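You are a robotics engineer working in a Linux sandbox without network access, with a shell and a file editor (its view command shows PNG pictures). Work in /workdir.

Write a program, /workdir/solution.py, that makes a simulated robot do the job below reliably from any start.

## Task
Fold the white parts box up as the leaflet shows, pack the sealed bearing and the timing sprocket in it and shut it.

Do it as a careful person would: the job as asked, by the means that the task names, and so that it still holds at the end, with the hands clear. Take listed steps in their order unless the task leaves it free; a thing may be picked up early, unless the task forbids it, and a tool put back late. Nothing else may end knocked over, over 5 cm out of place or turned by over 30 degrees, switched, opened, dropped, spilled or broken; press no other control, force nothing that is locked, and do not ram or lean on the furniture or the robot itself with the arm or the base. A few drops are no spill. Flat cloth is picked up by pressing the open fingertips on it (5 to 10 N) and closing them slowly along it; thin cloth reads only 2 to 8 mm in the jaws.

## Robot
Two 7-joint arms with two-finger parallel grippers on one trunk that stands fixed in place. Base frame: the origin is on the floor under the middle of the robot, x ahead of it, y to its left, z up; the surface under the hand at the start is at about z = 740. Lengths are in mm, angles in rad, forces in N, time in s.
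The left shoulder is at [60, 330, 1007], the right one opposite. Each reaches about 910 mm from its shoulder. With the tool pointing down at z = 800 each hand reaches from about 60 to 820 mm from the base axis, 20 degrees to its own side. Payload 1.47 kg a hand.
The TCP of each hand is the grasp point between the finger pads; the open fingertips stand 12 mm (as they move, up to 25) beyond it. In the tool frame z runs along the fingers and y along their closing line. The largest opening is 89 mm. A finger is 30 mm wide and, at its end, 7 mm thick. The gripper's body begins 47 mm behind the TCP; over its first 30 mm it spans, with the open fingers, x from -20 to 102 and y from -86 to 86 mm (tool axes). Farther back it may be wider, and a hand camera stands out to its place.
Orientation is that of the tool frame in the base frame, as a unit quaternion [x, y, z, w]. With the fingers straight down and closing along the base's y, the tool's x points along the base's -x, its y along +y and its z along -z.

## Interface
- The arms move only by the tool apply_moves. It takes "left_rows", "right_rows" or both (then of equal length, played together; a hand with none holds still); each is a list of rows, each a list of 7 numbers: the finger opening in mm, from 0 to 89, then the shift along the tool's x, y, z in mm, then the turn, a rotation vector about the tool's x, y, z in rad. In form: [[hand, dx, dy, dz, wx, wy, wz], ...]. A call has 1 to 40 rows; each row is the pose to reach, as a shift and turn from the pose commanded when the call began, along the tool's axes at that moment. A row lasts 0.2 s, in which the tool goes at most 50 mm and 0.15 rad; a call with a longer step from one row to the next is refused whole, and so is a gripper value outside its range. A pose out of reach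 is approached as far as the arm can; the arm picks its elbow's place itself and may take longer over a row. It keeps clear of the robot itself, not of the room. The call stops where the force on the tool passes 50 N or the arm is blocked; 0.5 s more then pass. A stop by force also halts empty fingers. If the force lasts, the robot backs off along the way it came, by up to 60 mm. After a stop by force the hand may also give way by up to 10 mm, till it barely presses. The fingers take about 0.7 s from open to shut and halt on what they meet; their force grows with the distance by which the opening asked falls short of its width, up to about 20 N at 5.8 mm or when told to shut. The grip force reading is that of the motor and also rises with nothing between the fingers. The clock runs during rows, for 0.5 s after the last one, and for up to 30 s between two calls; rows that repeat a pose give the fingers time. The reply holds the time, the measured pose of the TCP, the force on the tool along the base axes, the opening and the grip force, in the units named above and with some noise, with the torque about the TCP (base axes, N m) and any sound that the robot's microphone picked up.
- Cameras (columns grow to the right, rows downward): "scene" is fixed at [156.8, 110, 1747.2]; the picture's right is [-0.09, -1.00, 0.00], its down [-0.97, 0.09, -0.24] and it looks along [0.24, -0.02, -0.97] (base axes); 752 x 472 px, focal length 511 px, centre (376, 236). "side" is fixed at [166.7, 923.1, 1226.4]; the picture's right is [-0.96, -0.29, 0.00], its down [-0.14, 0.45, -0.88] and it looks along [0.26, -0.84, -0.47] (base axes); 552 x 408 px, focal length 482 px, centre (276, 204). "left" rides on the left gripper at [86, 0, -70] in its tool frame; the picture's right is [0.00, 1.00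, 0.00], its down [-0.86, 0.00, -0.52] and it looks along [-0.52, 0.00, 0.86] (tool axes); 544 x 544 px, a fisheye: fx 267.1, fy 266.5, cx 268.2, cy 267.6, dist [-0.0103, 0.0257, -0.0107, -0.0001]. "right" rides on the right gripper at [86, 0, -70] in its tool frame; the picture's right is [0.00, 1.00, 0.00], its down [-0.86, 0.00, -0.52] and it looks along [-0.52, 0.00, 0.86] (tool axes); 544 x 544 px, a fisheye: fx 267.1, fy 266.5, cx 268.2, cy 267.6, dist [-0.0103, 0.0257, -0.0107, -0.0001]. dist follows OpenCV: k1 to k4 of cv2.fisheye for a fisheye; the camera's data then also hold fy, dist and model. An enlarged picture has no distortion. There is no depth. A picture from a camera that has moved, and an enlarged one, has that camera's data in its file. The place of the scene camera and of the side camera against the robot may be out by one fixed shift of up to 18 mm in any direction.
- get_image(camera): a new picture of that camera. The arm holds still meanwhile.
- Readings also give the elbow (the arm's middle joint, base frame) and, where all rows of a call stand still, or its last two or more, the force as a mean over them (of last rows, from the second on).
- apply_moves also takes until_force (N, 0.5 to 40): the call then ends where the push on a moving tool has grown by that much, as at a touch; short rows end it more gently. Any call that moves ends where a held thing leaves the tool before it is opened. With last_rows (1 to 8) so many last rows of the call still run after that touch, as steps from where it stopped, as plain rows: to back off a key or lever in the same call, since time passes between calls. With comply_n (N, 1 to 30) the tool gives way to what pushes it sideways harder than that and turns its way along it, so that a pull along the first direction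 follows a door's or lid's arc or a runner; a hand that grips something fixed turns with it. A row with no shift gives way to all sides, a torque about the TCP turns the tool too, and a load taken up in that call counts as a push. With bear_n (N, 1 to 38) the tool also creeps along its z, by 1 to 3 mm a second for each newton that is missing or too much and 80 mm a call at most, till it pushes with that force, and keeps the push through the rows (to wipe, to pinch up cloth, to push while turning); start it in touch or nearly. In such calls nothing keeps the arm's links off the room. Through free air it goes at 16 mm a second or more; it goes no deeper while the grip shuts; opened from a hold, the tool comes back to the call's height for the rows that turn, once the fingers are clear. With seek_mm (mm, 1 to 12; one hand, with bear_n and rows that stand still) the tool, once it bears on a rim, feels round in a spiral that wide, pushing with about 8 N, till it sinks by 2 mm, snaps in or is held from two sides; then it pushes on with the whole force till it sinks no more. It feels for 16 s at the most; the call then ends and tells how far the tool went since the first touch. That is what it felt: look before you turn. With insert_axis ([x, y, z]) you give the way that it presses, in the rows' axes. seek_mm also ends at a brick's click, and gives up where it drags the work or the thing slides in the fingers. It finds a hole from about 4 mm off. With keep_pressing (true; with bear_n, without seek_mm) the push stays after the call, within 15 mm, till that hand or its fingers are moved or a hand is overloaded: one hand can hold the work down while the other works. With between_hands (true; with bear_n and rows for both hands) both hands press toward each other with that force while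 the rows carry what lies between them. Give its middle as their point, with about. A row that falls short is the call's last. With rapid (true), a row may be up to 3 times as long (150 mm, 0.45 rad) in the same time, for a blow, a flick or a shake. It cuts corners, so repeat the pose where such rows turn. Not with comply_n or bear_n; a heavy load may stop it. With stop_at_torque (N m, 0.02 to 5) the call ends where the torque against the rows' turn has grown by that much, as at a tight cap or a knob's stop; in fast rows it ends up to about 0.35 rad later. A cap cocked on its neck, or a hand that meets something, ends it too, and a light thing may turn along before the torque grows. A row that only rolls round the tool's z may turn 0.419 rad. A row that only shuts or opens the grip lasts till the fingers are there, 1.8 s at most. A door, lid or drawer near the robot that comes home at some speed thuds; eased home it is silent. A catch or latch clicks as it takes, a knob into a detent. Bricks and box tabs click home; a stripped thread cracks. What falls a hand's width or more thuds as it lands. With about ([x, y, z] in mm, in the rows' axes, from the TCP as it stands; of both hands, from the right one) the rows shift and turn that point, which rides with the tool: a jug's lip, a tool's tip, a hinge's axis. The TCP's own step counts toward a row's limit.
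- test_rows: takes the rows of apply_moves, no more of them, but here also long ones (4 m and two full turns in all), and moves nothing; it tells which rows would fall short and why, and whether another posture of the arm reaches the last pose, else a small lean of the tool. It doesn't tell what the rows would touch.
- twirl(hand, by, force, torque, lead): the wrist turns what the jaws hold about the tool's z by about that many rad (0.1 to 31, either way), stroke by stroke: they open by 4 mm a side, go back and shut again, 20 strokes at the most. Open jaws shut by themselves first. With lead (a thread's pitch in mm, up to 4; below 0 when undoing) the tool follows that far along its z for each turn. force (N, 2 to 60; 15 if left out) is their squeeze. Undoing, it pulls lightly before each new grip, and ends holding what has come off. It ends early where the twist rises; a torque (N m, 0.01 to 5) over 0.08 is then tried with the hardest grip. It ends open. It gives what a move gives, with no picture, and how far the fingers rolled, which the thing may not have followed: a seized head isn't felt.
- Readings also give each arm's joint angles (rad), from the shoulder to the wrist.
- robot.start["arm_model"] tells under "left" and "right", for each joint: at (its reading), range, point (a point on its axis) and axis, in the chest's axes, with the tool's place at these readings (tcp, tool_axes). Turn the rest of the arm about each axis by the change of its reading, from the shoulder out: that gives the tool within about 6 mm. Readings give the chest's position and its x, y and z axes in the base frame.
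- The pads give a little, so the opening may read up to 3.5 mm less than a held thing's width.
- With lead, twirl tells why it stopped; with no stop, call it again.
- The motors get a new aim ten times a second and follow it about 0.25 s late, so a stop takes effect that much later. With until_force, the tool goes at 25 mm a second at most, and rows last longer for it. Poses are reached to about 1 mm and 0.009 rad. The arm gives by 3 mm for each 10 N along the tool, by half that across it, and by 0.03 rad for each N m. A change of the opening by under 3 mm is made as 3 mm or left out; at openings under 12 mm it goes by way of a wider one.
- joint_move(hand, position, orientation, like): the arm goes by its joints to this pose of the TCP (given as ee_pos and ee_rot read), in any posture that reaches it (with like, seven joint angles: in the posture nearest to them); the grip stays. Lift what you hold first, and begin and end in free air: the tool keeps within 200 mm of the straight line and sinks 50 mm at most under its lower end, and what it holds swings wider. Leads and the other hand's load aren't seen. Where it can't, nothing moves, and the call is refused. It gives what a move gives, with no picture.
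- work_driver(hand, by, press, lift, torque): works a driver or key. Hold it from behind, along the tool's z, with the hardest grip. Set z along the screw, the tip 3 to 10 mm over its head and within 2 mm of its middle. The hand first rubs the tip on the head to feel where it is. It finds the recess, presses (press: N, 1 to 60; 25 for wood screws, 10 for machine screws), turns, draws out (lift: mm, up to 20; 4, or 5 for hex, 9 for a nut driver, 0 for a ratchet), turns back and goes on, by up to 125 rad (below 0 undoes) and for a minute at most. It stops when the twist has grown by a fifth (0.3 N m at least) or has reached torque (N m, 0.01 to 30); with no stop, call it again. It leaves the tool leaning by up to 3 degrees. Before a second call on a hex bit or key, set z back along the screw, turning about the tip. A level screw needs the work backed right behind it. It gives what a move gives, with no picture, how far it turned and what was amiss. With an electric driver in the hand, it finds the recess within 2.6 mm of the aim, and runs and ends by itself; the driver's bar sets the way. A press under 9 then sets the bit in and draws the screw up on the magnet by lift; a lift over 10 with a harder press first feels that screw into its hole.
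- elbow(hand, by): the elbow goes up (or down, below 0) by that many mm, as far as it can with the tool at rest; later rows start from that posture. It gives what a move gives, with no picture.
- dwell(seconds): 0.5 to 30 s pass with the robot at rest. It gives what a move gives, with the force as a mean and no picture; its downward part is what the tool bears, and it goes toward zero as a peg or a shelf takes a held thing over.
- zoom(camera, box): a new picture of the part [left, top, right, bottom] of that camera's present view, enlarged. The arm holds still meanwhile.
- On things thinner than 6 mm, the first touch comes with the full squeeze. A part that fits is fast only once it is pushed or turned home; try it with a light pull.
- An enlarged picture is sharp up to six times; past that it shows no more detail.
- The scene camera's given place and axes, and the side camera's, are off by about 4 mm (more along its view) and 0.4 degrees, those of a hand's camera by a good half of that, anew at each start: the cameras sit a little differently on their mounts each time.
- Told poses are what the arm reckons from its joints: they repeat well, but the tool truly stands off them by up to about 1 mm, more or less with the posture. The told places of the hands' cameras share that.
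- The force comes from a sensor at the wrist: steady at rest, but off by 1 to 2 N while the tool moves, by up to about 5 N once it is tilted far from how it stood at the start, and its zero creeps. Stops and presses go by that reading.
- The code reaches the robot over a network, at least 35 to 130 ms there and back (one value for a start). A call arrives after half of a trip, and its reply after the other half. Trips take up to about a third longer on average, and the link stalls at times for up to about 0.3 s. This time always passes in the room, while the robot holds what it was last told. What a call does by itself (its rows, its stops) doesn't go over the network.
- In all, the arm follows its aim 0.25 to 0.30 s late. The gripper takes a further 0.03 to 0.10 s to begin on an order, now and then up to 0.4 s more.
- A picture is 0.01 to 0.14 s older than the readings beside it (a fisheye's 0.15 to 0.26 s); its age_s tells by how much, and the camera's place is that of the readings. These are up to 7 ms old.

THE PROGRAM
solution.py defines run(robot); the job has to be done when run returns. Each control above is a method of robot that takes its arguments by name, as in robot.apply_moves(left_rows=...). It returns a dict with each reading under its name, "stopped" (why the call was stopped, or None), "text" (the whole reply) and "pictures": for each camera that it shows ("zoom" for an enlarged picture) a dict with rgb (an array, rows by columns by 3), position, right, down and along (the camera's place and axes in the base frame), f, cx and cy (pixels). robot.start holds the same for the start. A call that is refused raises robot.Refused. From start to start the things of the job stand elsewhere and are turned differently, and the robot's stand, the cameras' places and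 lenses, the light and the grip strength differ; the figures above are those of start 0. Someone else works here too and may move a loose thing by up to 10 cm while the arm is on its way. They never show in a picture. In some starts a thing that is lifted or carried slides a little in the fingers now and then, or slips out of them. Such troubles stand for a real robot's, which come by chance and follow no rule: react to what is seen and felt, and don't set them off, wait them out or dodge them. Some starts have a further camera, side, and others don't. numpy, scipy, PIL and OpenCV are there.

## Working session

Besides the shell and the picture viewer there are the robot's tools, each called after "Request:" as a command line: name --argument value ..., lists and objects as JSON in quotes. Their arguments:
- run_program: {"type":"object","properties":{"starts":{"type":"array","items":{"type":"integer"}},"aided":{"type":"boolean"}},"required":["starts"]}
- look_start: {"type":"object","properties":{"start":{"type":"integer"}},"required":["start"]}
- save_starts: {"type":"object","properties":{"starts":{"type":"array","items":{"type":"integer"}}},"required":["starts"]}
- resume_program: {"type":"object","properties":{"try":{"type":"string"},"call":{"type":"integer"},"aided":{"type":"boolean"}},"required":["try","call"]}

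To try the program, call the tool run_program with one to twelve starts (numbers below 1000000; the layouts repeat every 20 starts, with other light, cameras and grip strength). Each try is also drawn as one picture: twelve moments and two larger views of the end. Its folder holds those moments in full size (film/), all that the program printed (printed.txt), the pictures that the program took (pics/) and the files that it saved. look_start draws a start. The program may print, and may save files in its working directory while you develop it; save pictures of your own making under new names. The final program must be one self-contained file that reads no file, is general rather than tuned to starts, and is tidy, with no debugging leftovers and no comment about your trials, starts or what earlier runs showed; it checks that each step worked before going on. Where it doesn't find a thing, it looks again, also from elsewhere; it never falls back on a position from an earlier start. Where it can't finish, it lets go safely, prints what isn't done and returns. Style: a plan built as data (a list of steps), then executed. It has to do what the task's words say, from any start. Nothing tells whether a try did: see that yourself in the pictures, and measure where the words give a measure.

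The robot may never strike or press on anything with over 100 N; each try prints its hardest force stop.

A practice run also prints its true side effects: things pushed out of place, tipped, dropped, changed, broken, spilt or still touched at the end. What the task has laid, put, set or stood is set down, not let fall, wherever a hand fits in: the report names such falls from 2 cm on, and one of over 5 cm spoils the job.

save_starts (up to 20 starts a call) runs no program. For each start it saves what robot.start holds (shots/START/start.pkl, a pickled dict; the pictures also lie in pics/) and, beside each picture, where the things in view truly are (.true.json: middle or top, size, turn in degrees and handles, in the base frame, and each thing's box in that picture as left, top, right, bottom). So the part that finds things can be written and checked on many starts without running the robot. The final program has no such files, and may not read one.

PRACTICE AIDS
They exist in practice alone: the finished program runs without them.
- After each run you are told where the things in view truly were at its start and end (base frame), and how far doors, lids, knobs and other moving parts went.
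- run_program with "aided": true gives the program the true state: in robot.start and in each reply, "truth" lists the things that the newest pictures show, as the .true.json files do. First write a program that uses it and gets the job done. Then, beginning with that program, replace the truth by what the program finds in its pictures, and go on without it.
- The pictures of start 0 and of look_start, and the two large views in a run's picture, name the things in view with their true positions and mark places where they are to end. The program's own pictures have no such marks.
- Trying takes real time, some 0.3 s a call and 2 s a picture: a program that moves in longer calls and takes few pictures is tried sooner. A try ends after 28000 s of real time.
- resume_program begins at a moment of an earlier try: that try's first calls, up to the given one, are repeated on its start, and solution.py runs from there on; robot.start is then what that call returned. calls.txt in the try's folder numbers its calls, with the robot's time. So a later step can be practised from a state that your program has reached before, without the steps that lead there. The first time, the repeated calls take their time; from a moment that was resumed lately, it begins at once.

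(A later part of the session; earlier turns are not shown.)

View /workdir/v/all1.png

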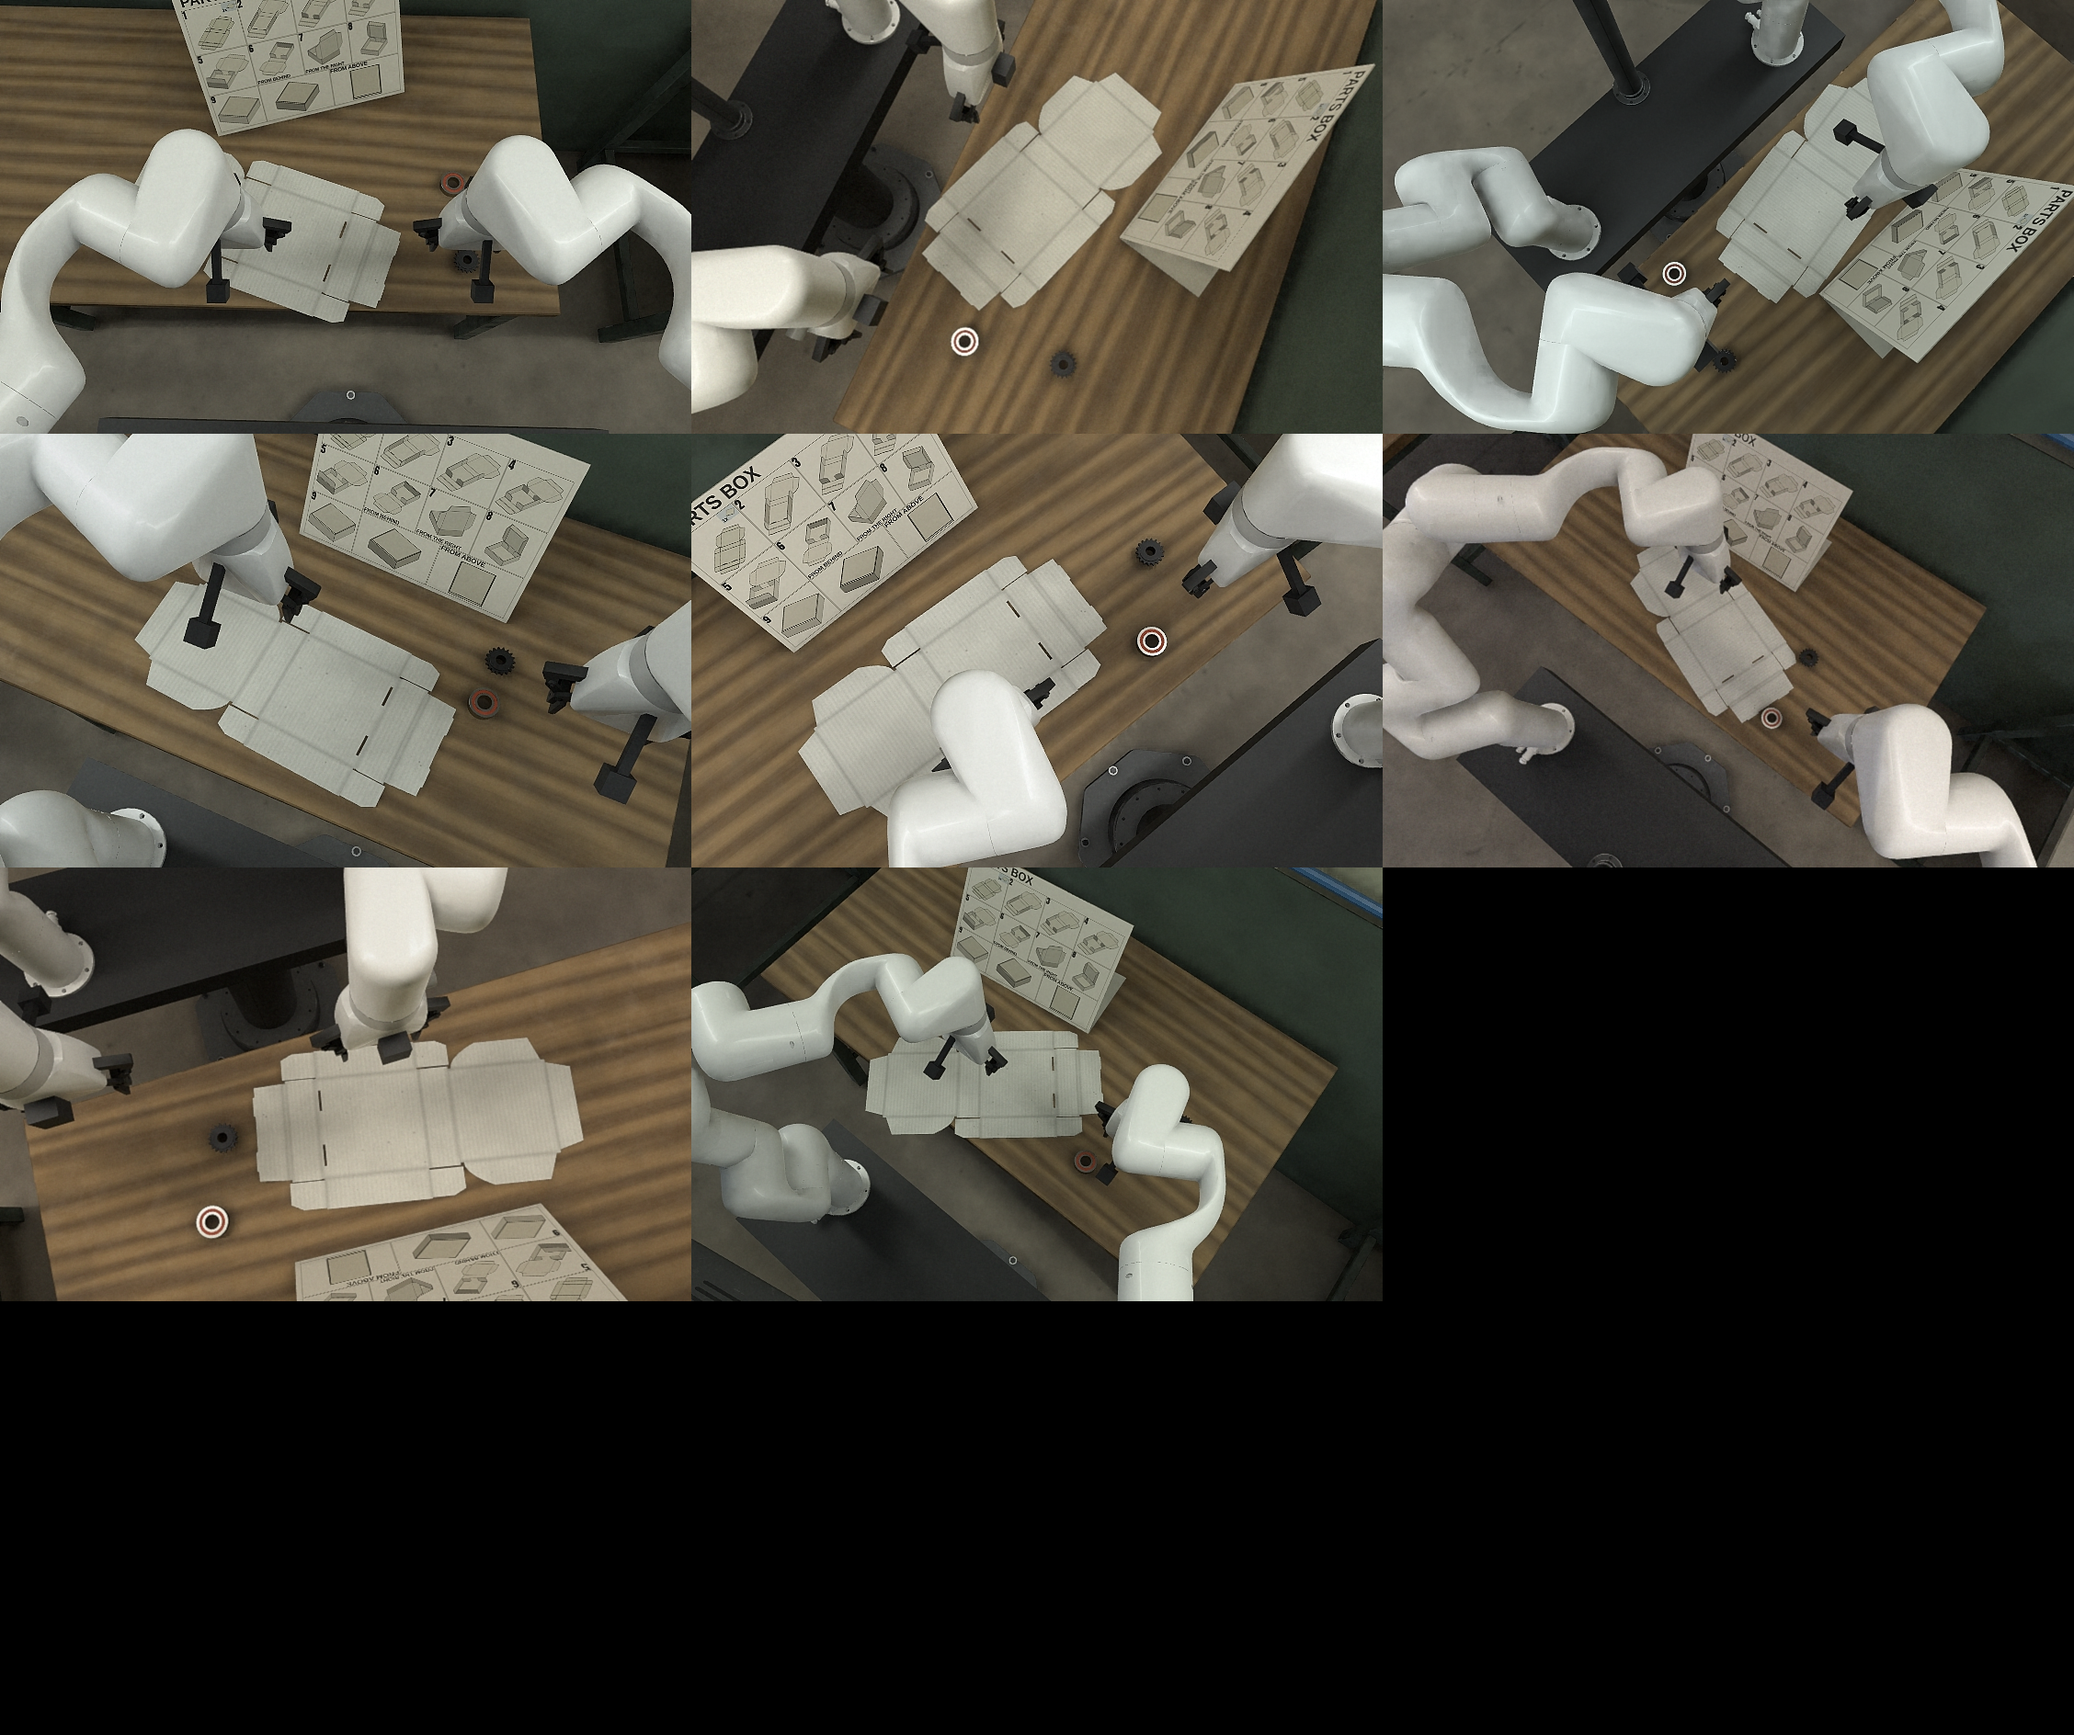

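```bash
cd /workdir; python3 -c "import mujoco; print(mujoco.__version__)"; cat > solution.py <<'E'
import numpy as np
from PIL import Image
def run(robot):
    print(robot.start['text'])
    print([m for m in dir(robot) if not m.startswith('_')])
    for i,b in enumerate([[10,0,320,240],[20,40,170,150],[130,0,280,110],[60,110,210,230],[160,60,310,180]]):
        r=robot.zoom(camera='scene',box=b)
        p=r['pictures']['zoom']
        print(p['rgb'].shape,{k:v for k,v in p.items() if k!='rgb'})
    print(r['text'])
    r=robot.get_image(camera='side')
E
```

```text
3.10.0
```

Request:
run_program --starts '[10]' --aided true

```text
start 10: the program ran to its end; ended at 1 s after 6 calls; force stops 0; side effects: none; picture: runs/002_start10/film.png
truly, at the start (base frame, mm): white parts box middle [578.0, -23.0, 741.0], turned 21.0 degrees; sealed bearing middle [474.0, -251.0, 749.0], turned -131.0 degrees; white parts box inside top [577.0, -21.0, 743.0], turned 21.0 degrees; timing sprocket middle [670.0, -269.0, 750.0], turned -104.0 degrees; white parts box left lid wing middle [400.0, 158.0, 741.0], turned to 0.0 degrees (shut 90.0, open 0.0); white parts box left back ear middle [432.0, 47.0, 741.0], turned to 0.0 degrees (shut 90.0, open 0.0); white parts box lid middle [496.0, 192.0, 741.0], turned to 0.0 degrees (shut 90.0, open 0.0); white parts box back wall middle [536.0, 87.0, 741.0], turned to -0.0 degrees (shut 90.0, open 0.0); white parts box lid flap middle [458.0, 292.0, 741.0], turned to 0.0 degrees (shut 90.0, open 0.0); white parts box right lid wing middle [590.0, 231.0, 741.0], turned to 0.0 degrees (shut 90.0, open 0.0); white parts box left side middle [473.0, -63.0, 741.0], turned to 0.0 degrees (shut 90.0, open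 0.0); white parts box right back ear middle [641.0, 126.0, 741.0], turned to 0.0 degrees (shut 90.0, open 0.0); white parts box left front ear middle [515.0, -172.0, 741.0], turned to -0.0 degrees (shut 90.0, open 0.0); white parts box right side middle [683.0, 17.0, 741.0], turned to 0.0 degrees (shut 90.0, open 0.0); white parts box inner wall middle [640.0, -186.0, 741.0], turned to 0.0 degrees (shut 90.0, open 0.0); white parts box wall top middle [630.0, -159.0, 741.0], turned to -0.0 degrees (shut 90.0, open 0.0)
truly, at the end (base frame, mm): white parts box middle [578.0, -23.0, 741.0], turned 21.0 degrees; sealed bearing middle [474.0, -251.0, 749.0], turned -131.0 degrees; white parts box inside top [577.0, -21.0, 743.0], turned 21.0 degrees; timing sprocket middle [670.0, -269.0, 750.0], turned -104.0 degrees; white parts box left lid wing middle [400.0, 158.0, 741.0], turned to 0.0 degrees (shut 90.0, open 0.0); white parts box left back ear middle [432.0, 47.0, 741.0], turned to 0.0 degrees (shut 90.0, open 0.0); white parts box lid middle [496.0, 192.0, 741.0], turned to 0.0 degrees (shut 90.0, open 0.0); white parts box back wall middle [536.0, 87.0, 741.0], turned to -0.0 degrees (shut 90.0, open 0.0); white parts box lid flap middle [458.0, 292.0, 741.0], turned to 0.0 degrees (shut 90.0, open 0.0); white parts box right lid wing middle [590.0, 231.0, 741.0], turned to 0.0 degrees (shut 90.0, open 0.0); white parts box left side middle [473.0, -63.0, 741.0], turned to 0.0 degrees (shut 90.0, open 0.0); white parts box right back ear middle [641.0, 126.0, 741.0], turned to 0.0 degrees (shut 90.0, open 0.0); white parts box left front ear middle [515.0, -172.0, 741.0], turned to -0.0 degrees (shut 90.0, open 0.0); white parts box right side middle [683.0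, 17.0, 741.0], turned to 0.0 degrees (shut 90.0, open 0.0); white parts box inner wall middle [640.0, -186.0, 741.0], turned to 0.0 degrees (shut 90.0, open 0.0); white parts box wall top middle [630.0, -159.0, 741.0], turned to -0.0 degrees (shut 90.0, open 0.0)
truly, parts that move: white parts box left lid wing turns from 90 (shut) to 0 (open) degrees: 0 at the start, 0 to 0 on the way, 0 at the end; white parts box left back ear turns from 90 (shut) to 0 (open) degrees: 0 at the start, 0 to 0 on the way, 0 at the end; white parts box lid turns from 90 (shut) to 0 (open) degrees: 0 at the start, 0 to 0 on the way, 0 at the end; white parts box back wall turns from 90 (shut) to 0 (open) degrees: -0 at the start, -0 to -0 on the way, -0 at the end; white parts box lid flap turns from 90 (shut) to 0 (open) degrees: 0 at the start, 0 to 0 on the way, 0 at the end; white parts box right lid wing turns from 90 (shut) to 0 (open) degrees: 0 at the start, 0 to 0 on the way, 0 at the end; white parts box left side turns from 90 (shut) to 0 (open) degrees: 0 at the start, 0 to 0 on the way, 0 at the end; white parts box right back ear turns from 90 (shut) to 0 (open) degrees: 0 at the start, 0 to 0 on the way, 0 at the end
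clock: 0.0
left_ee_pos: [446.5, 120.9, 1004.5]
left_ee_rot: [0.0, 1.0, 0.001, -0.001]
left_contact_force: [0.0, 0.0, 0.0]
left_torque: [0.0, 0.0, 0.0]
left_width: 88.8
left_gripper_force: 0.1
left_joint angles: [0.709, -0.124, -0.202, 2.065, -0.026, 1.201, -2.623]
left_elbow: [78.1, 327.9, 1304.0]
right_ee_pos: [476.9, -351.9, 1044.0]
right_ee_rot: [0.0, 1.0, 0.0, -0.001]
right_contact_force: [0.0, 0.0, 0.0]
right_torque: [0.0, 0.0, 0.0]
right_width: 88.8
right_gripper_force: 0.0
right_joint angles: [-1.073, -0.349, 0.876, 2.03, 0.272, 1.351, 2.852]
right_elbow: [63.1, -249.9, 1293.9]
chest position: [-0.0, -0.0, 1007.0]
chest axes: [[1.0, 0.0, 0.0], [0.0, 1.0, 0.0], [0.0, 0.0, 1.0]]
['Refused', 'start']
(472, 752, 3) {'position': array([ 229.9,   76. , 1704.6]), 'right': array([-0.4149, -0.9099,  0.    ]), 'down': array([-0.851 ,  0.388 , -0.3538]), 'along': array([ 0.3219, -0.1468, -0.9353]), 'f': 1088.8, 'cx': 739.5, 'cy': 464.1, 'age_s': 0.03}
(472, 752, 3) {'position': array([ 229.9,   76. , 1704.6]), 'right': array([-0.4149, -0.9099,  0.    ]), 'down': array([-0.851 ,  0.388 , -0.3538]), 'along': array([ 0.3219, -0.1468, -0.9353]), 'f': 2375.5, 'cx': 1581.7, 'cy': 841.0, 'age_s': 0.014}
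(472, 752, 3) {'position': array([ 229.9,   76. , 1704.6]), 'right': array([-0.4149, -0.9099,  0.    ]), 'down': array([-0.851 ,  0.388 , -0.3538]), 'along': array([ 0.3219, -0.1468, -0.9353]), 'f': 2375.5, 'cx': 1109.7, 'cy': 1012.7, 'age_s': 0.045}
(472, 752, 3) {'position': array([ 229.9,   76. , 1704.6]), 'right': array([-0.4149, -0.9099,  0.    ]), 'down': array([-0.851 ,  0.388 , -0.3538]), 'along': array([ 0.3219, -0.1468, -0.9353]), 'f': 2177.5, 'cx': 1323.9, 'cy': 495.6, 'age_s': 0.015}
(472, 752, 3) {'position': array([ 229.9,   76. , 1704.6]), 'right': array([-0.4149, -0.9099,  0.    ]), 'down': array([-0.851 ,  0.388 , -0.3538]), 'along': array([ 0.3219, -0.1468, -0.9353]), 'f': 2177.5, 'cx': 930.6, 'cy': 692.3, 'age_s': 0.023}
3.93 times; it has an f, cx and cy of its own
```

```bash
cd /workdir; ls -R runs | head -50; cat runs/002_start10/calls.txt; python3 -c "
from PIL import Image
import glob
fs=sorted(glob.glob('runs/002_start10/pics/*zoom*.png'))
print(fs)
im=Image.new('RGB',(752*2,472*2))
for i,f in enumerate(fs[1:5]): im.paste(Image.open(f),((i%2)*752,(i//2)*472))
im.save('v/leaf.png')
"
```

```text
runs:
002_start10

runs/002_start10:
calls.txt
film
film.png
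pics
printed.txt
solution.py

runs/002_start10/film:
00_0s.png
01_0s.png
02_0s.png
03_0s.png
04_0s.png
05_0s.png
06_1s.png
07_1s.png
08_1s.png
09_1s.png
10_1s.png
11_1s.png

runs/002_start10/pics:
000_left.json
000_left.png
000_right.json
000_right.png
000_scene.json
000_scene.png
000_side.json
000_side.png
001_zoom.json
001_zoom.png
002_zoom.json
002_zoom.png
003_zoom.json
003_zoom.png
004_zoom.json
004_zoom.png
005_zoom.json
005_zoom.png
006_side.json
006_side.png
1 0.1 s zoom
2 0.2 s zoom
3 0.4 s zoom
4 0.6 s zoom
5 0.7 s zoom
6 0.8 s get_image
['runs/002_start10/pics/001_zoom.png', 'runs/002_start10/pics/002_zoom.png', 'runs/002_start10/pics/003_zoom.png', 'runs/002_start10/pics/004_zoom.png', 'runs/002_start10/pics/005_zoom.png']
```

View /workdir/v/leaf.png

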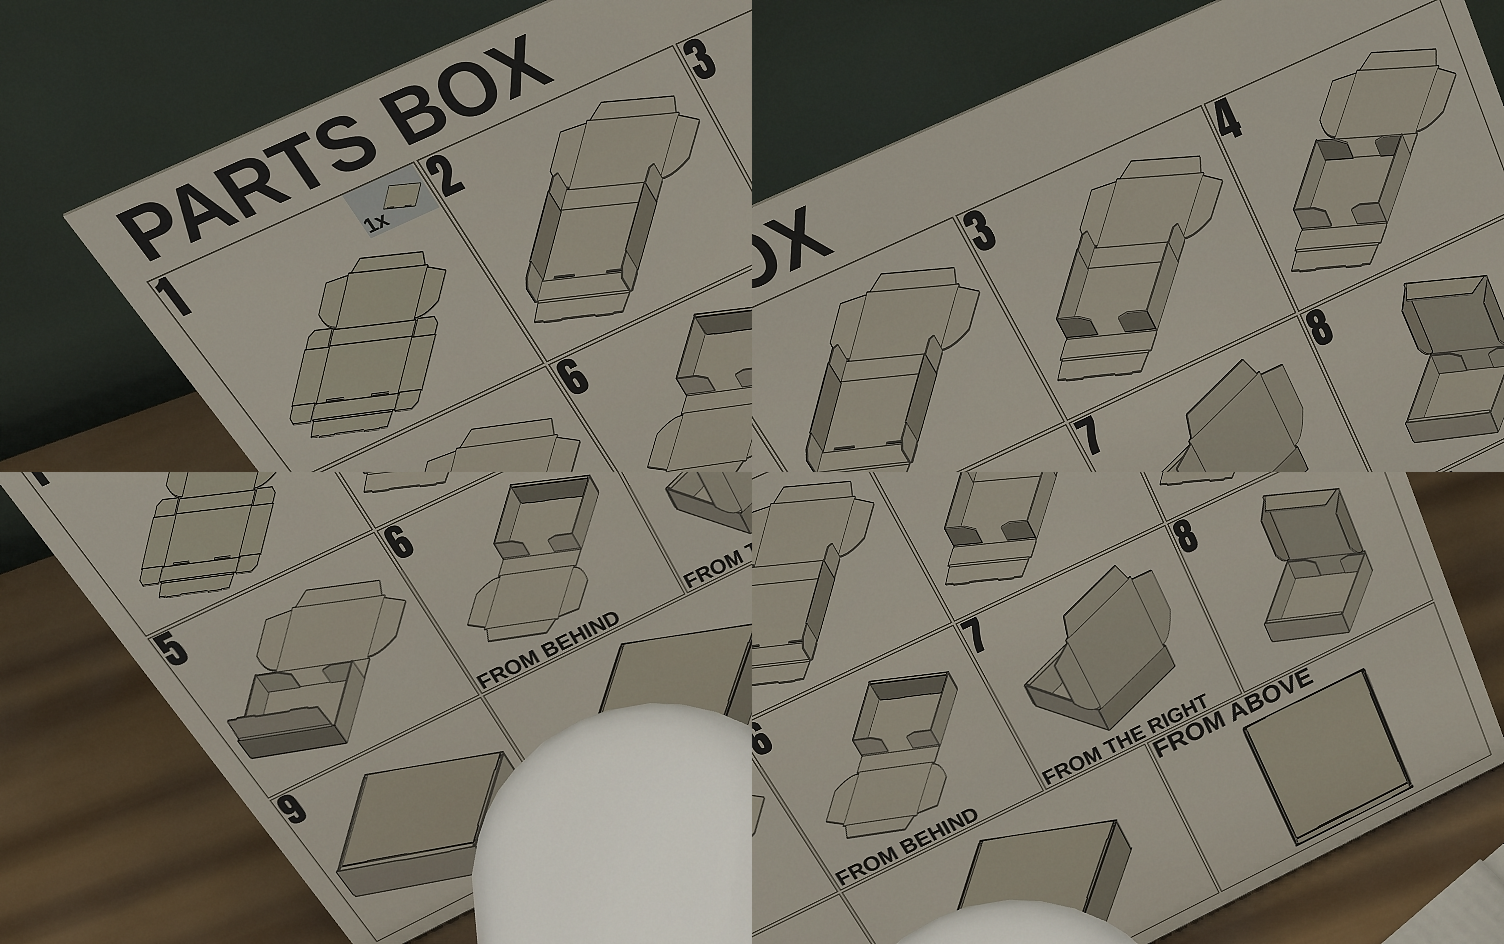

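```bash
mkdir -p /workdir/dev; cd /workdir/dev; cat > lib.py <<'E'
import numpy as np, time, pickle
from scipy.spatial.transform import Rotation as Rot
np.set_printoptions(precision=1, suppress=True, linewidth=200)
A=np.array
def Rz(d): return Rot.from_euler('z',d,degrees=True).as_matrix()
def Ry(d): return Rot.from_euler('y',d,degrees=True).as_matrix()
def Rx(d): return Rot.from_euler('x',d,degrees=True).as_matrix()
DOWN=np.diag([-1.,1,-1])
class Bot:
    def __init__(s,robot):
        s.r=robot; s.last=robot.start; s.cmd={}; s.truth={}
        for h in ('left','right'):
            p,R=s.pose(h); s.cmd[h]=[p,R,min(89.,float(s.last[h+'_width']))]
            if s.cmd[h][2]<3: s.cmd[h][2]=0.
        s.note(robot.start)
    def note(s,r):
        if 'left_ee_pos' in r: s.last=r
        tr=r.get('truth')
        if tr:
            if isinstance(tr,dict): tr=tr['things']
            s.fresh=set()
            for t in tr:
                n=t['name'].replace('white parts box','').strip() or 'box'
                s.truth[n]=t; s.fresh.add(n)
        return r
    def pose(s,h):
        return A(s.last[h+'_ee_pos'],float),Rot.from_quat(s.last[h+'_ee_rot']).as_matrix()
    def force(s,h): return A(s.last[h+'_contact_force'])
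    def dense(s,h,way,step,ang):
        out=[]; p,R,w=s.cmd[h]
        for q in way:
            p2=p if q[0] is None else A(q[0],float); R2=R if q[1] is None else q[1]; w2=w if len(q)<3 or q[2] is None else q[2]
            rv=Rot.from_matrix(R.T@R2).as_rotvec()
            n=max(1,int(np.ceil(max(np.linalg.norm(p2-p)/step,np.linalg.norm(rv)/ang))))
            for i in range(1,n+1): out.append((p+(p2-p)*i/n,R@Rot.from_rotvec(rv*i/n).as_matrix(),w+(w2-w)*i/n))
            p,R,w=p2,R2,w2
        return out
    def rows(s,h,ps):
        p0,R0,_=s.cmd[h]
        return [[float(w),*map(float,R0.T@(p-p0)),*map(float,Rot.from_matrix(R0.T@R).as_rotvec())] for p,R,w in ps]
    def go(s,left=None,right=None,step=40,ang=.13,**kw):
        P={h:s.dense(h,w,step,ang) for h,w in (('left',left),('right',right)) if w}
        n=max(len(v) for v in P.values())
        for v in P.values(): v+= [v[-1]]*(n-len(v))
        for i in range(0,n,40):
            r=s.note(s.r.apply_moves(**{h+'_rows':s.rows(h,v[i:i+40]) for h,v in P.items()},**kw))
            for h,v in P.items():
                s.cmd[h]=list(v[i:i+40][-1])
                if r['stopped'] or 'bear_n' in kw:
                    s.cmd[h][:2]=s.pose(h)
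            if r['stopped']:
                print('  STOP',r['stopped']); break
        return r
    def mv(s,h,*way,**kw): return s.go(**{h:list(way)},**kw)
    def jm(s,h,p,R,like=None):
        kw={} if like is None else dict(like=[float(x) for x in like])
        r=s.note(s.r.joint_move(hand=h,position=[float(x) for x in p],orientation=[float(x) for x in Rot.from_matrix(R).as_quat()],**kw))
        s.cmd[h][:2]=A(p,float),R
        return r
    def img(s,c): return s.note(s.r.get_image(camera=c))
    def zoom_at(s,c,p,half,pic=None):
        pic=pic or s.r.start['pictures'].get(c) 
        u=project(pic,A([p],float))[0]
        return s.note(s.r.zoom(camera=c,box=[int(u[0]-half),int(u[1]-half*.7),int(u[0]+half),int(u[1]+half*.7)]))
    def angles(s):
        return ' '.join(f"{''.join(x[0] for x in n.split()).upper()}{'' if n in s.fresh else '?'}={t['now']:.0f}" for n,t in sorted(s.truth.items()) if 'now' in t)
    def frame(s):
        b=s.truth['box']; return A([b['centre'][0],b['centre'][1],740.]),Rz(b['yaw'])
def project(pic,P):
    d=P-A(pic['position']); x=d@A(pic['right']); y=d@A(pic['down']); z=d@A(pic['along'])
    if pic.get('model')=='fisheye':
        r=np.hypot(x,y); t=np.arctan2(r,z); k=pic['dist']
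        td=t*(1+k[0]*t**2+k[1]*t**4+k[2]*t**6+k[3]*t**8)/np.maximum(r,1e-9)
        return np.stack([pic['f']*x*td+pic['cx'],pic['fy']*y*td+pic['cy']],-1)
    return np.stack([pic['f']*x/z+pic['cx'],pic.get('fy',pic['f'])*y/z+pic['cy']],-1)
E
cat > mk <<'E'
#!/bin/sh
cd /workdir/dev; cat "$@" > ../solution.py
E
chmod +x mk
cat > e1.py <<'E'
def run(robot):
    b=Bot(robot); o,B=b.frame()
    t=time.time()
    r=b.go(left=[([400,420,1050],DOWN)],right=[([450,-330,1000],DOWN,0)])
    print(time.time()-t,r.keys(),list(r['pictures']))
    print(r['text'])
    b.zoom_at('scene',o+B@[0,80,0],150)
    for y in (-130,-10,110,230,320):
        b.zoom_at('scene',o+B@[0,y,0],70)
    # finger tip on table
    p=o+B@[0,-280,0]
    b.mv('right',(p+[0,0,40],DOWN))
    r=b.mv('right',(p+[0,0,10],DOWN),step=2,until_force=3)
    print(r['text'])
    b.img('right')
    b.mv('right',(p+[0,0,40],DOWN,89),(None,None),(None,None),(None,None))
    r=b.mv('right',(p+[0,0,0],DOWN),step=2,until_force=3)
    print(r['right_ee_pos'],r['right_contact_force'])
    b.mv('right',(p+[0,0,40],DOWN,45),(None,None),(None,None),(None,None))
    r=b.mv('right',(p+[0,0,0],DOWN),step=2,until_force=3)
    print(r['right_ee_pos'],r['right_contact_force'])
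    b.mv('right',(p+[0,0,40],DOWN,0),(None,None),(None,None),(None,None))
    b.zoom_at('side',p+[0,0,70],60)
    b.mv('right',(None,Rz(90)@DOWN,0))
    print(b.last['right_joint angles'])
    b.zoom_at('side',p+[0,0,70],60)
    b.zoom_at('side',p+[0,0,200],140)
    b.mv('right',(None,None,89),(None,None),(None,None))
    b.zoom_at('side',p+[0,0,70],60)
    print(b.angles())
E
./mk lib.py e1.py
```

```text
(no output)
```

Request:
run_program --starts '[7]' --aided true

```text
start 7: the program ran to its end; ended at 22 s after 21 calls; force stops 0; side effects: none; picture: runs/003_start7/film.png
truly, at the start (base frame, mm): white parts box middle [490.0, 57.0, 741.0], turned 1.0 degrees; sealed bearing middle [323.0, -253.0, 749.0], turned -153.0 degrees; white parts box inside top [489.0, 59.0, 743.0], turned 1.0 degrees; timing sprocket middle [423.0, -283.0, 750.0], turned 103.0 degrees; white parts box back wall middle [487.0, 174.0, 741.0], turned to -0.0 degrees (shut 90.0, open 0.0); white parts box left side middle [377.0, 54.0, 741.0], turned to 0.0 degrees (shut 90.0, open 0.0); white parts box left back ear middle [375.0, 171.0, 741.0], turned to 0.0 degrees (shut 90.0, open 0.0); white parts box right side middle [602.0, 60.0, 741.0], turned to 0.0 degrees (shut 90.0, open 0.0); white parts box right back ear middle [598.0, 176.0, 741.0], turned to 0.0 degrees (shut 90.0, open 0.0); white parts box front wall middle [493.0, -60.0, 741.0], turned to -0.0 degrees (shut 90.0, open 0.0); white parts box lid middle [484.0, 286.0, 741.0], turned to 0.0 degrees (shut 90.0, open 0.0); white parts box left front ear middle [381.0, -64.0, 741.0], turned to -0.0 degrees (shut 90.0, open 0.0); white parts box left lid wing middle [382.0, 287.0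, 741.0], turned to 0.0 degrees (shut 90.0, open 0.0); white parts box wall top middle [493.0, -89.0, 741.0], turned to -0.0 degrees (shut 90.0, open 0.0); white parts box right front ear middle [605.0, -58.0, 741.0], turned to -0.0 degrees (shut 90.0, open 0.0); white parts box right lid wing middle [585.0, 292.0, 741.0], turned to 0.0 degrees (shut 90.0, open 0.0)
truly, at the end (base frame, mm): white parts box middle [490.0, 57.0, 741.0], turned 1.0 degrees; sealed bearing middle [323.0, -253.0, 749.0], turned -153.0 degrees; white parts box inside top [489.0, 59.0, 743.0], turned 1.0 degrees; timing sprocket middle [423.0, -283.0, 750.0], turned 103.0 degrees; white parts box inner wall middle [494.0, -118.0, 741.0], turned to 0.0 degrees (shut 90.0, open 0.0); white parts box wall top middle [493.0, -89.0, 741.0], turned to -0.0 degrees (shut 90.0, open 0.0); white parts box front wall middle [493.0, -60.0, 741.0], turned to -0.0 degrees (shut 90.0, open 0.0); white parts box left front ear middle [381.0, -64.0, 741.0], turned to -0.0 degrees (shut 90.0, open 0.0); white parts box right front ear middle [605.0, -58.0, 741.0], turned to -0.0 degrees (shut 90.0, open 0.0); white parts box left side middle [377.0, 54.0, 741.0], turned to 0.0 degrees (shut 90.0, open 0.0); white parts box right side middle [602.0, 60.0, 741.0], turned to 0.0 degrees (shut 90.0, open 0.0); white parts box lid flap middle [481.0, 393.0, 741.0], turned to 0.0 degrees (shut 90.0, open 0.0); leaflet middle [751.0, -16.0, 873.0], turned -95.0 degrees; white parts box left lid wing middle [382.0, 287.0, 741.0], turned to 0.0 degrees (shut 90.0, open 0.0); white parts box lid middle [484.0, 286.0, 741.0], turned to 0.0 degrees (shut 90.0, open 0.0); white parts box right lid wing middle [585.0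, 292.0, 741.0], turned to 0.0 degrees (shut 90.0, open 0.0)
truly, parts that move: white parts box back wall turns from 90 (shut) to 0 (open) degrees: -0 at the start, -0 to -0 on the way, -0 at the end; white parts box left side turns from 90 (shut) to 0 (open) degrees: 0 at the start, 0 to 0 on the way, 0 at the end; white parts box left back ear turns from 90 (shut) to 0 (open) degrees: 0 at the start, 0 to 0 on the way, 0 at the end; white parts box right side turns from 90 (shut) to 0 (open) degrees: 0 at the start, 0 to 0 on the way, 0 at the end; white parts box right back ear turns from 90 (shut) to 0 (open) degrees: 0 at the start, 0 to 0 on the way, 0 at the end; white parts box front wall turns from 90 (shut) to 0 (open) degrees: -0 at the start, -0 to -0 on the way, -0 at the end; white parts box lid turns from 90 (shut) to 0 (open) degrees: 0 at the start, 0 to 0 on the way, 0 at the end; white parts box left front ear turns from 90 (shut) to 0 (open) degrees: -0 at the start, -0 to -0 on the way, -0 at the end
) []
clock: 2.2
left_ee_pos: [400.6, 420.4, 1049.2]
left_ee_rot: [0.0, 1.0, -0.001, 0.001]
left_contact_force: [0.1, -0.1, 0.1]
left_torque: [0.01, 0.01, 0.0]
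left_width: 89.0
left_gripper_force: 0.0
left_joint angles: [0.606, -0.586, -0.663, 2.21, -0.349, 1.421, -3.06]
left_elbow: [-26.1, 429.1, 1274.0]
right_ee_pos: [449.9, -330.6, 1000.0]
right_ee_rot: [0.002, 1.0, -0.001, 0.002]
right_contact_force: [0.2, -0.1, -0.3]
right_torque: [0.0, 0.03, 0.0]
right_width: 0.0
right_gripper_force: 20.7
right_joint angles: [1.398, -0.805, -1.065, 2.192, -0.691, 1.449, -2.538]
right_elbow: [72.0, -529.1, 1228.0]
left joints allow a turn about the tool's z of: [0.873, -6.283]
right joints allow a turn about the tool's z of: [6.109, -0.873]
chest position: [-0.0, -0.1, 1006.7]
chest axes: [[1.0, 0.0, 0.0], [0.0, 1.0, 0.0], [0.0, 0.0, 1.0]]
  STOP stopped in row 10 (right hand): the force on the tool changed by as much as was asked; the commanded pose now lies on the row's line, as far along as the tool got
clock: 7.2
left_ee_pos: [400.4, 420.0, 1049.2]
left_ee_rot: [-0.001, 1.0, 0.0, 0.001]
left_contact_force: [0.1, 0.0, 0.0]
left_torque: [-0.01, 0.01, 0.0]
left_width: 89.0
left_gripper_force: 0.0
left_joint angles: [0.602, -0.585, -0.658, 2.21, -0.349, 1.421, -3.058]
left_elbow: [-26.0, 428.0, 1274.1]
right_ee_pos: [495.3, -223.2, 764.1]
right_ee_rot: [0.001, 1.0, -0.001, 0.002]
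right_contact_force: [-0.1, 0.2, 0.5]
right_torque: [-0.04, -0.03, 0.0]
right_width: 0.0
right_gripper_force: 20.2
right_joint angles: [2.199, -0.784, -1.943, 2.248, -1.038, 0.871, -2.187]
right_elbow: [229.2, -479.9, 1201.1]
right joints allow a turn about the tool's z of: [5.76, -0.873]
chest position: [-0.0, -0.1, 1006.7]
chest axes: [[1.0, 0.0, 0.0], [0.0, 1.0, 0.0], [0.0, 0.0, 1.0]]
stopped in row 10 (right hand): the force on the tool changed by as much as was asked; the commanded pose now lies on the row's line, as far along as the tool got
  STOP stopped in row 16 (right hand): the force on the tool changed by as much as was asked; the commanded pose now lies on the row's line, as far along as the tool got
[494.8, -222.3, 752.0] [-0.5, 0.1, 0.9]
  STOP stopped in row 10 (right hand): the force on the tool changed by as much as was asked; the commanded pose now lies on the row's line, as far along as the tool got
[494.7, -223.7, 763.4] [-0.5, -0.5, 0.3]
[2.051, -1.55, -1.525, 2.21, -1.532, 1.593, -3.063]
BW?=-0 FW=-0 IW=0 LBE?=0 LFE=-0 LLW=0 LS=0 L=0 LF=0 RBE?=0 RFE=-0 RLW=0 RS=0 WT=-0
```

```bash
cd /workdir; cat > dev/mont.py <<'E'
import sys,glob
from PIL import Image, ImageDraw
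def mont(fs,cols=2,w=None,out='/workdir/v/m.png'):
    ims=[Image.open(f).convert('RGB') for f in fs]
    if w: ims=[i.resize((w,int(i.height*w/i.width)),Image.LANCZOS) for i in ims]
    W=max(i.width for i in ims); H=max(i.height for i in ims)
    im=Image.new('RGB',(W*cols,H*((len(ims)+cols-1)//cols)))
    for k,i in enumerate(ims):
        ImageDraw.Draw(i).text((3,3),fs[k].split('/')[-1][:-4],fill=(255,255,0))
        im.paste(i,((k%cols)*W,(k//cols)*H))
    im.save(out)
if __name__=='__main__':
    # mont.py run(-1 = last) pattern cols width [slice]
    runs=sorted(glob.glob('/workdir/runs/*'),key=lambda r:int(r.split('/')[-1].split('_')[0]))
    k=int(sys.argv[1]); r=runs[k] if k<0 else [x for x in runs if int(x.split('/')[-1].split('_')[0])==k][0]
    fs=sorted(sum([glob.glob(r+'/pics/*'+p+'*.png') for p in sys.argv[2].split(',')],[]))
    if len(sys.argv)>5: fs=eval('fs['+sys.argv[5]+']')
    print(r,[f.split('/')[-1] for f in fs])
    mont(fs,int(sys.argv[3]),int(sys.argv[4]) or None)
E
ls runs/003_start7/pics/*.png; head -c 700 runs/003_start7/printed.txt; python3 dev/mont.py -1 zoom 2 0 0:6; cp v/m.png v/m2.png;  python3 dev/mont.py -1 zoom 2 0 6:
```

```text
runs/003_start7/pics/000_left.png
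runs/003_start7/pics/000_right.png
runs/003_start7/pics/000_scene.png
runs/003_start7/pics/000_side.png
runs/003_start7/pics/002_zoom.png
runs/003_start7/pics/003_zoom.png
runs/003_start7/pics/004_zoom.png
runs/003_start7/pics/005_zoom.png
runs/003_start7/pics/006_zoom.png
runs/003_start7/pics/007_zoom.png
runs/003_start7/pics/011_right.png
runs/003_start7/pics/019_zoom.png
runs/003_start7/pics/021_zoom.png
runs/003_start7/pics/022_zoom.png
runs/003_start7/pics/024_zoom.png
1.7343759536743164 dict_keys(['stopped', 'text', 'clock', 'left_ee_pos', 'left_ee_rot', 'left_contact_force', 'left_torque', 'left_width', 'left_gripper_force', 'left_joint angles', 'left_elbow', 'right_ee_pos', 'right_ee_rot', 'right_contact_force', 'right_torque', 'right_width', 'right_gripper_force', 'right_joint angles', 'right_elbow', "left joints allow a turn about the tool's z of", "right joints allow a turn about the tool's z of", 'chest position', 'chest axes', 'truth', 'pictures']) []
clock: 2.2
left_ee_pos: [400.6, 420.4, 1049.2]
left_ee_rot: [0.0, 1.0, -0.001, 0.001]
left_contact_force: [0.1, -0.1, 0.1]
left_torque: [0.01, 0.01, 0.0]
left_width: 89.0
left_gripper_force: 0.0
left_/workdir/runs/003_start7 ['002_zoom.png', '003_zoom.png', '004_zoom.png', '005_zoom.png', '006_zoom.png', '007_zoom.png']
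/workdir/runs/003_start7 ['019_zoom.png', '021_zoom.png', '022_zoom.png', '024_zoom.png']
```

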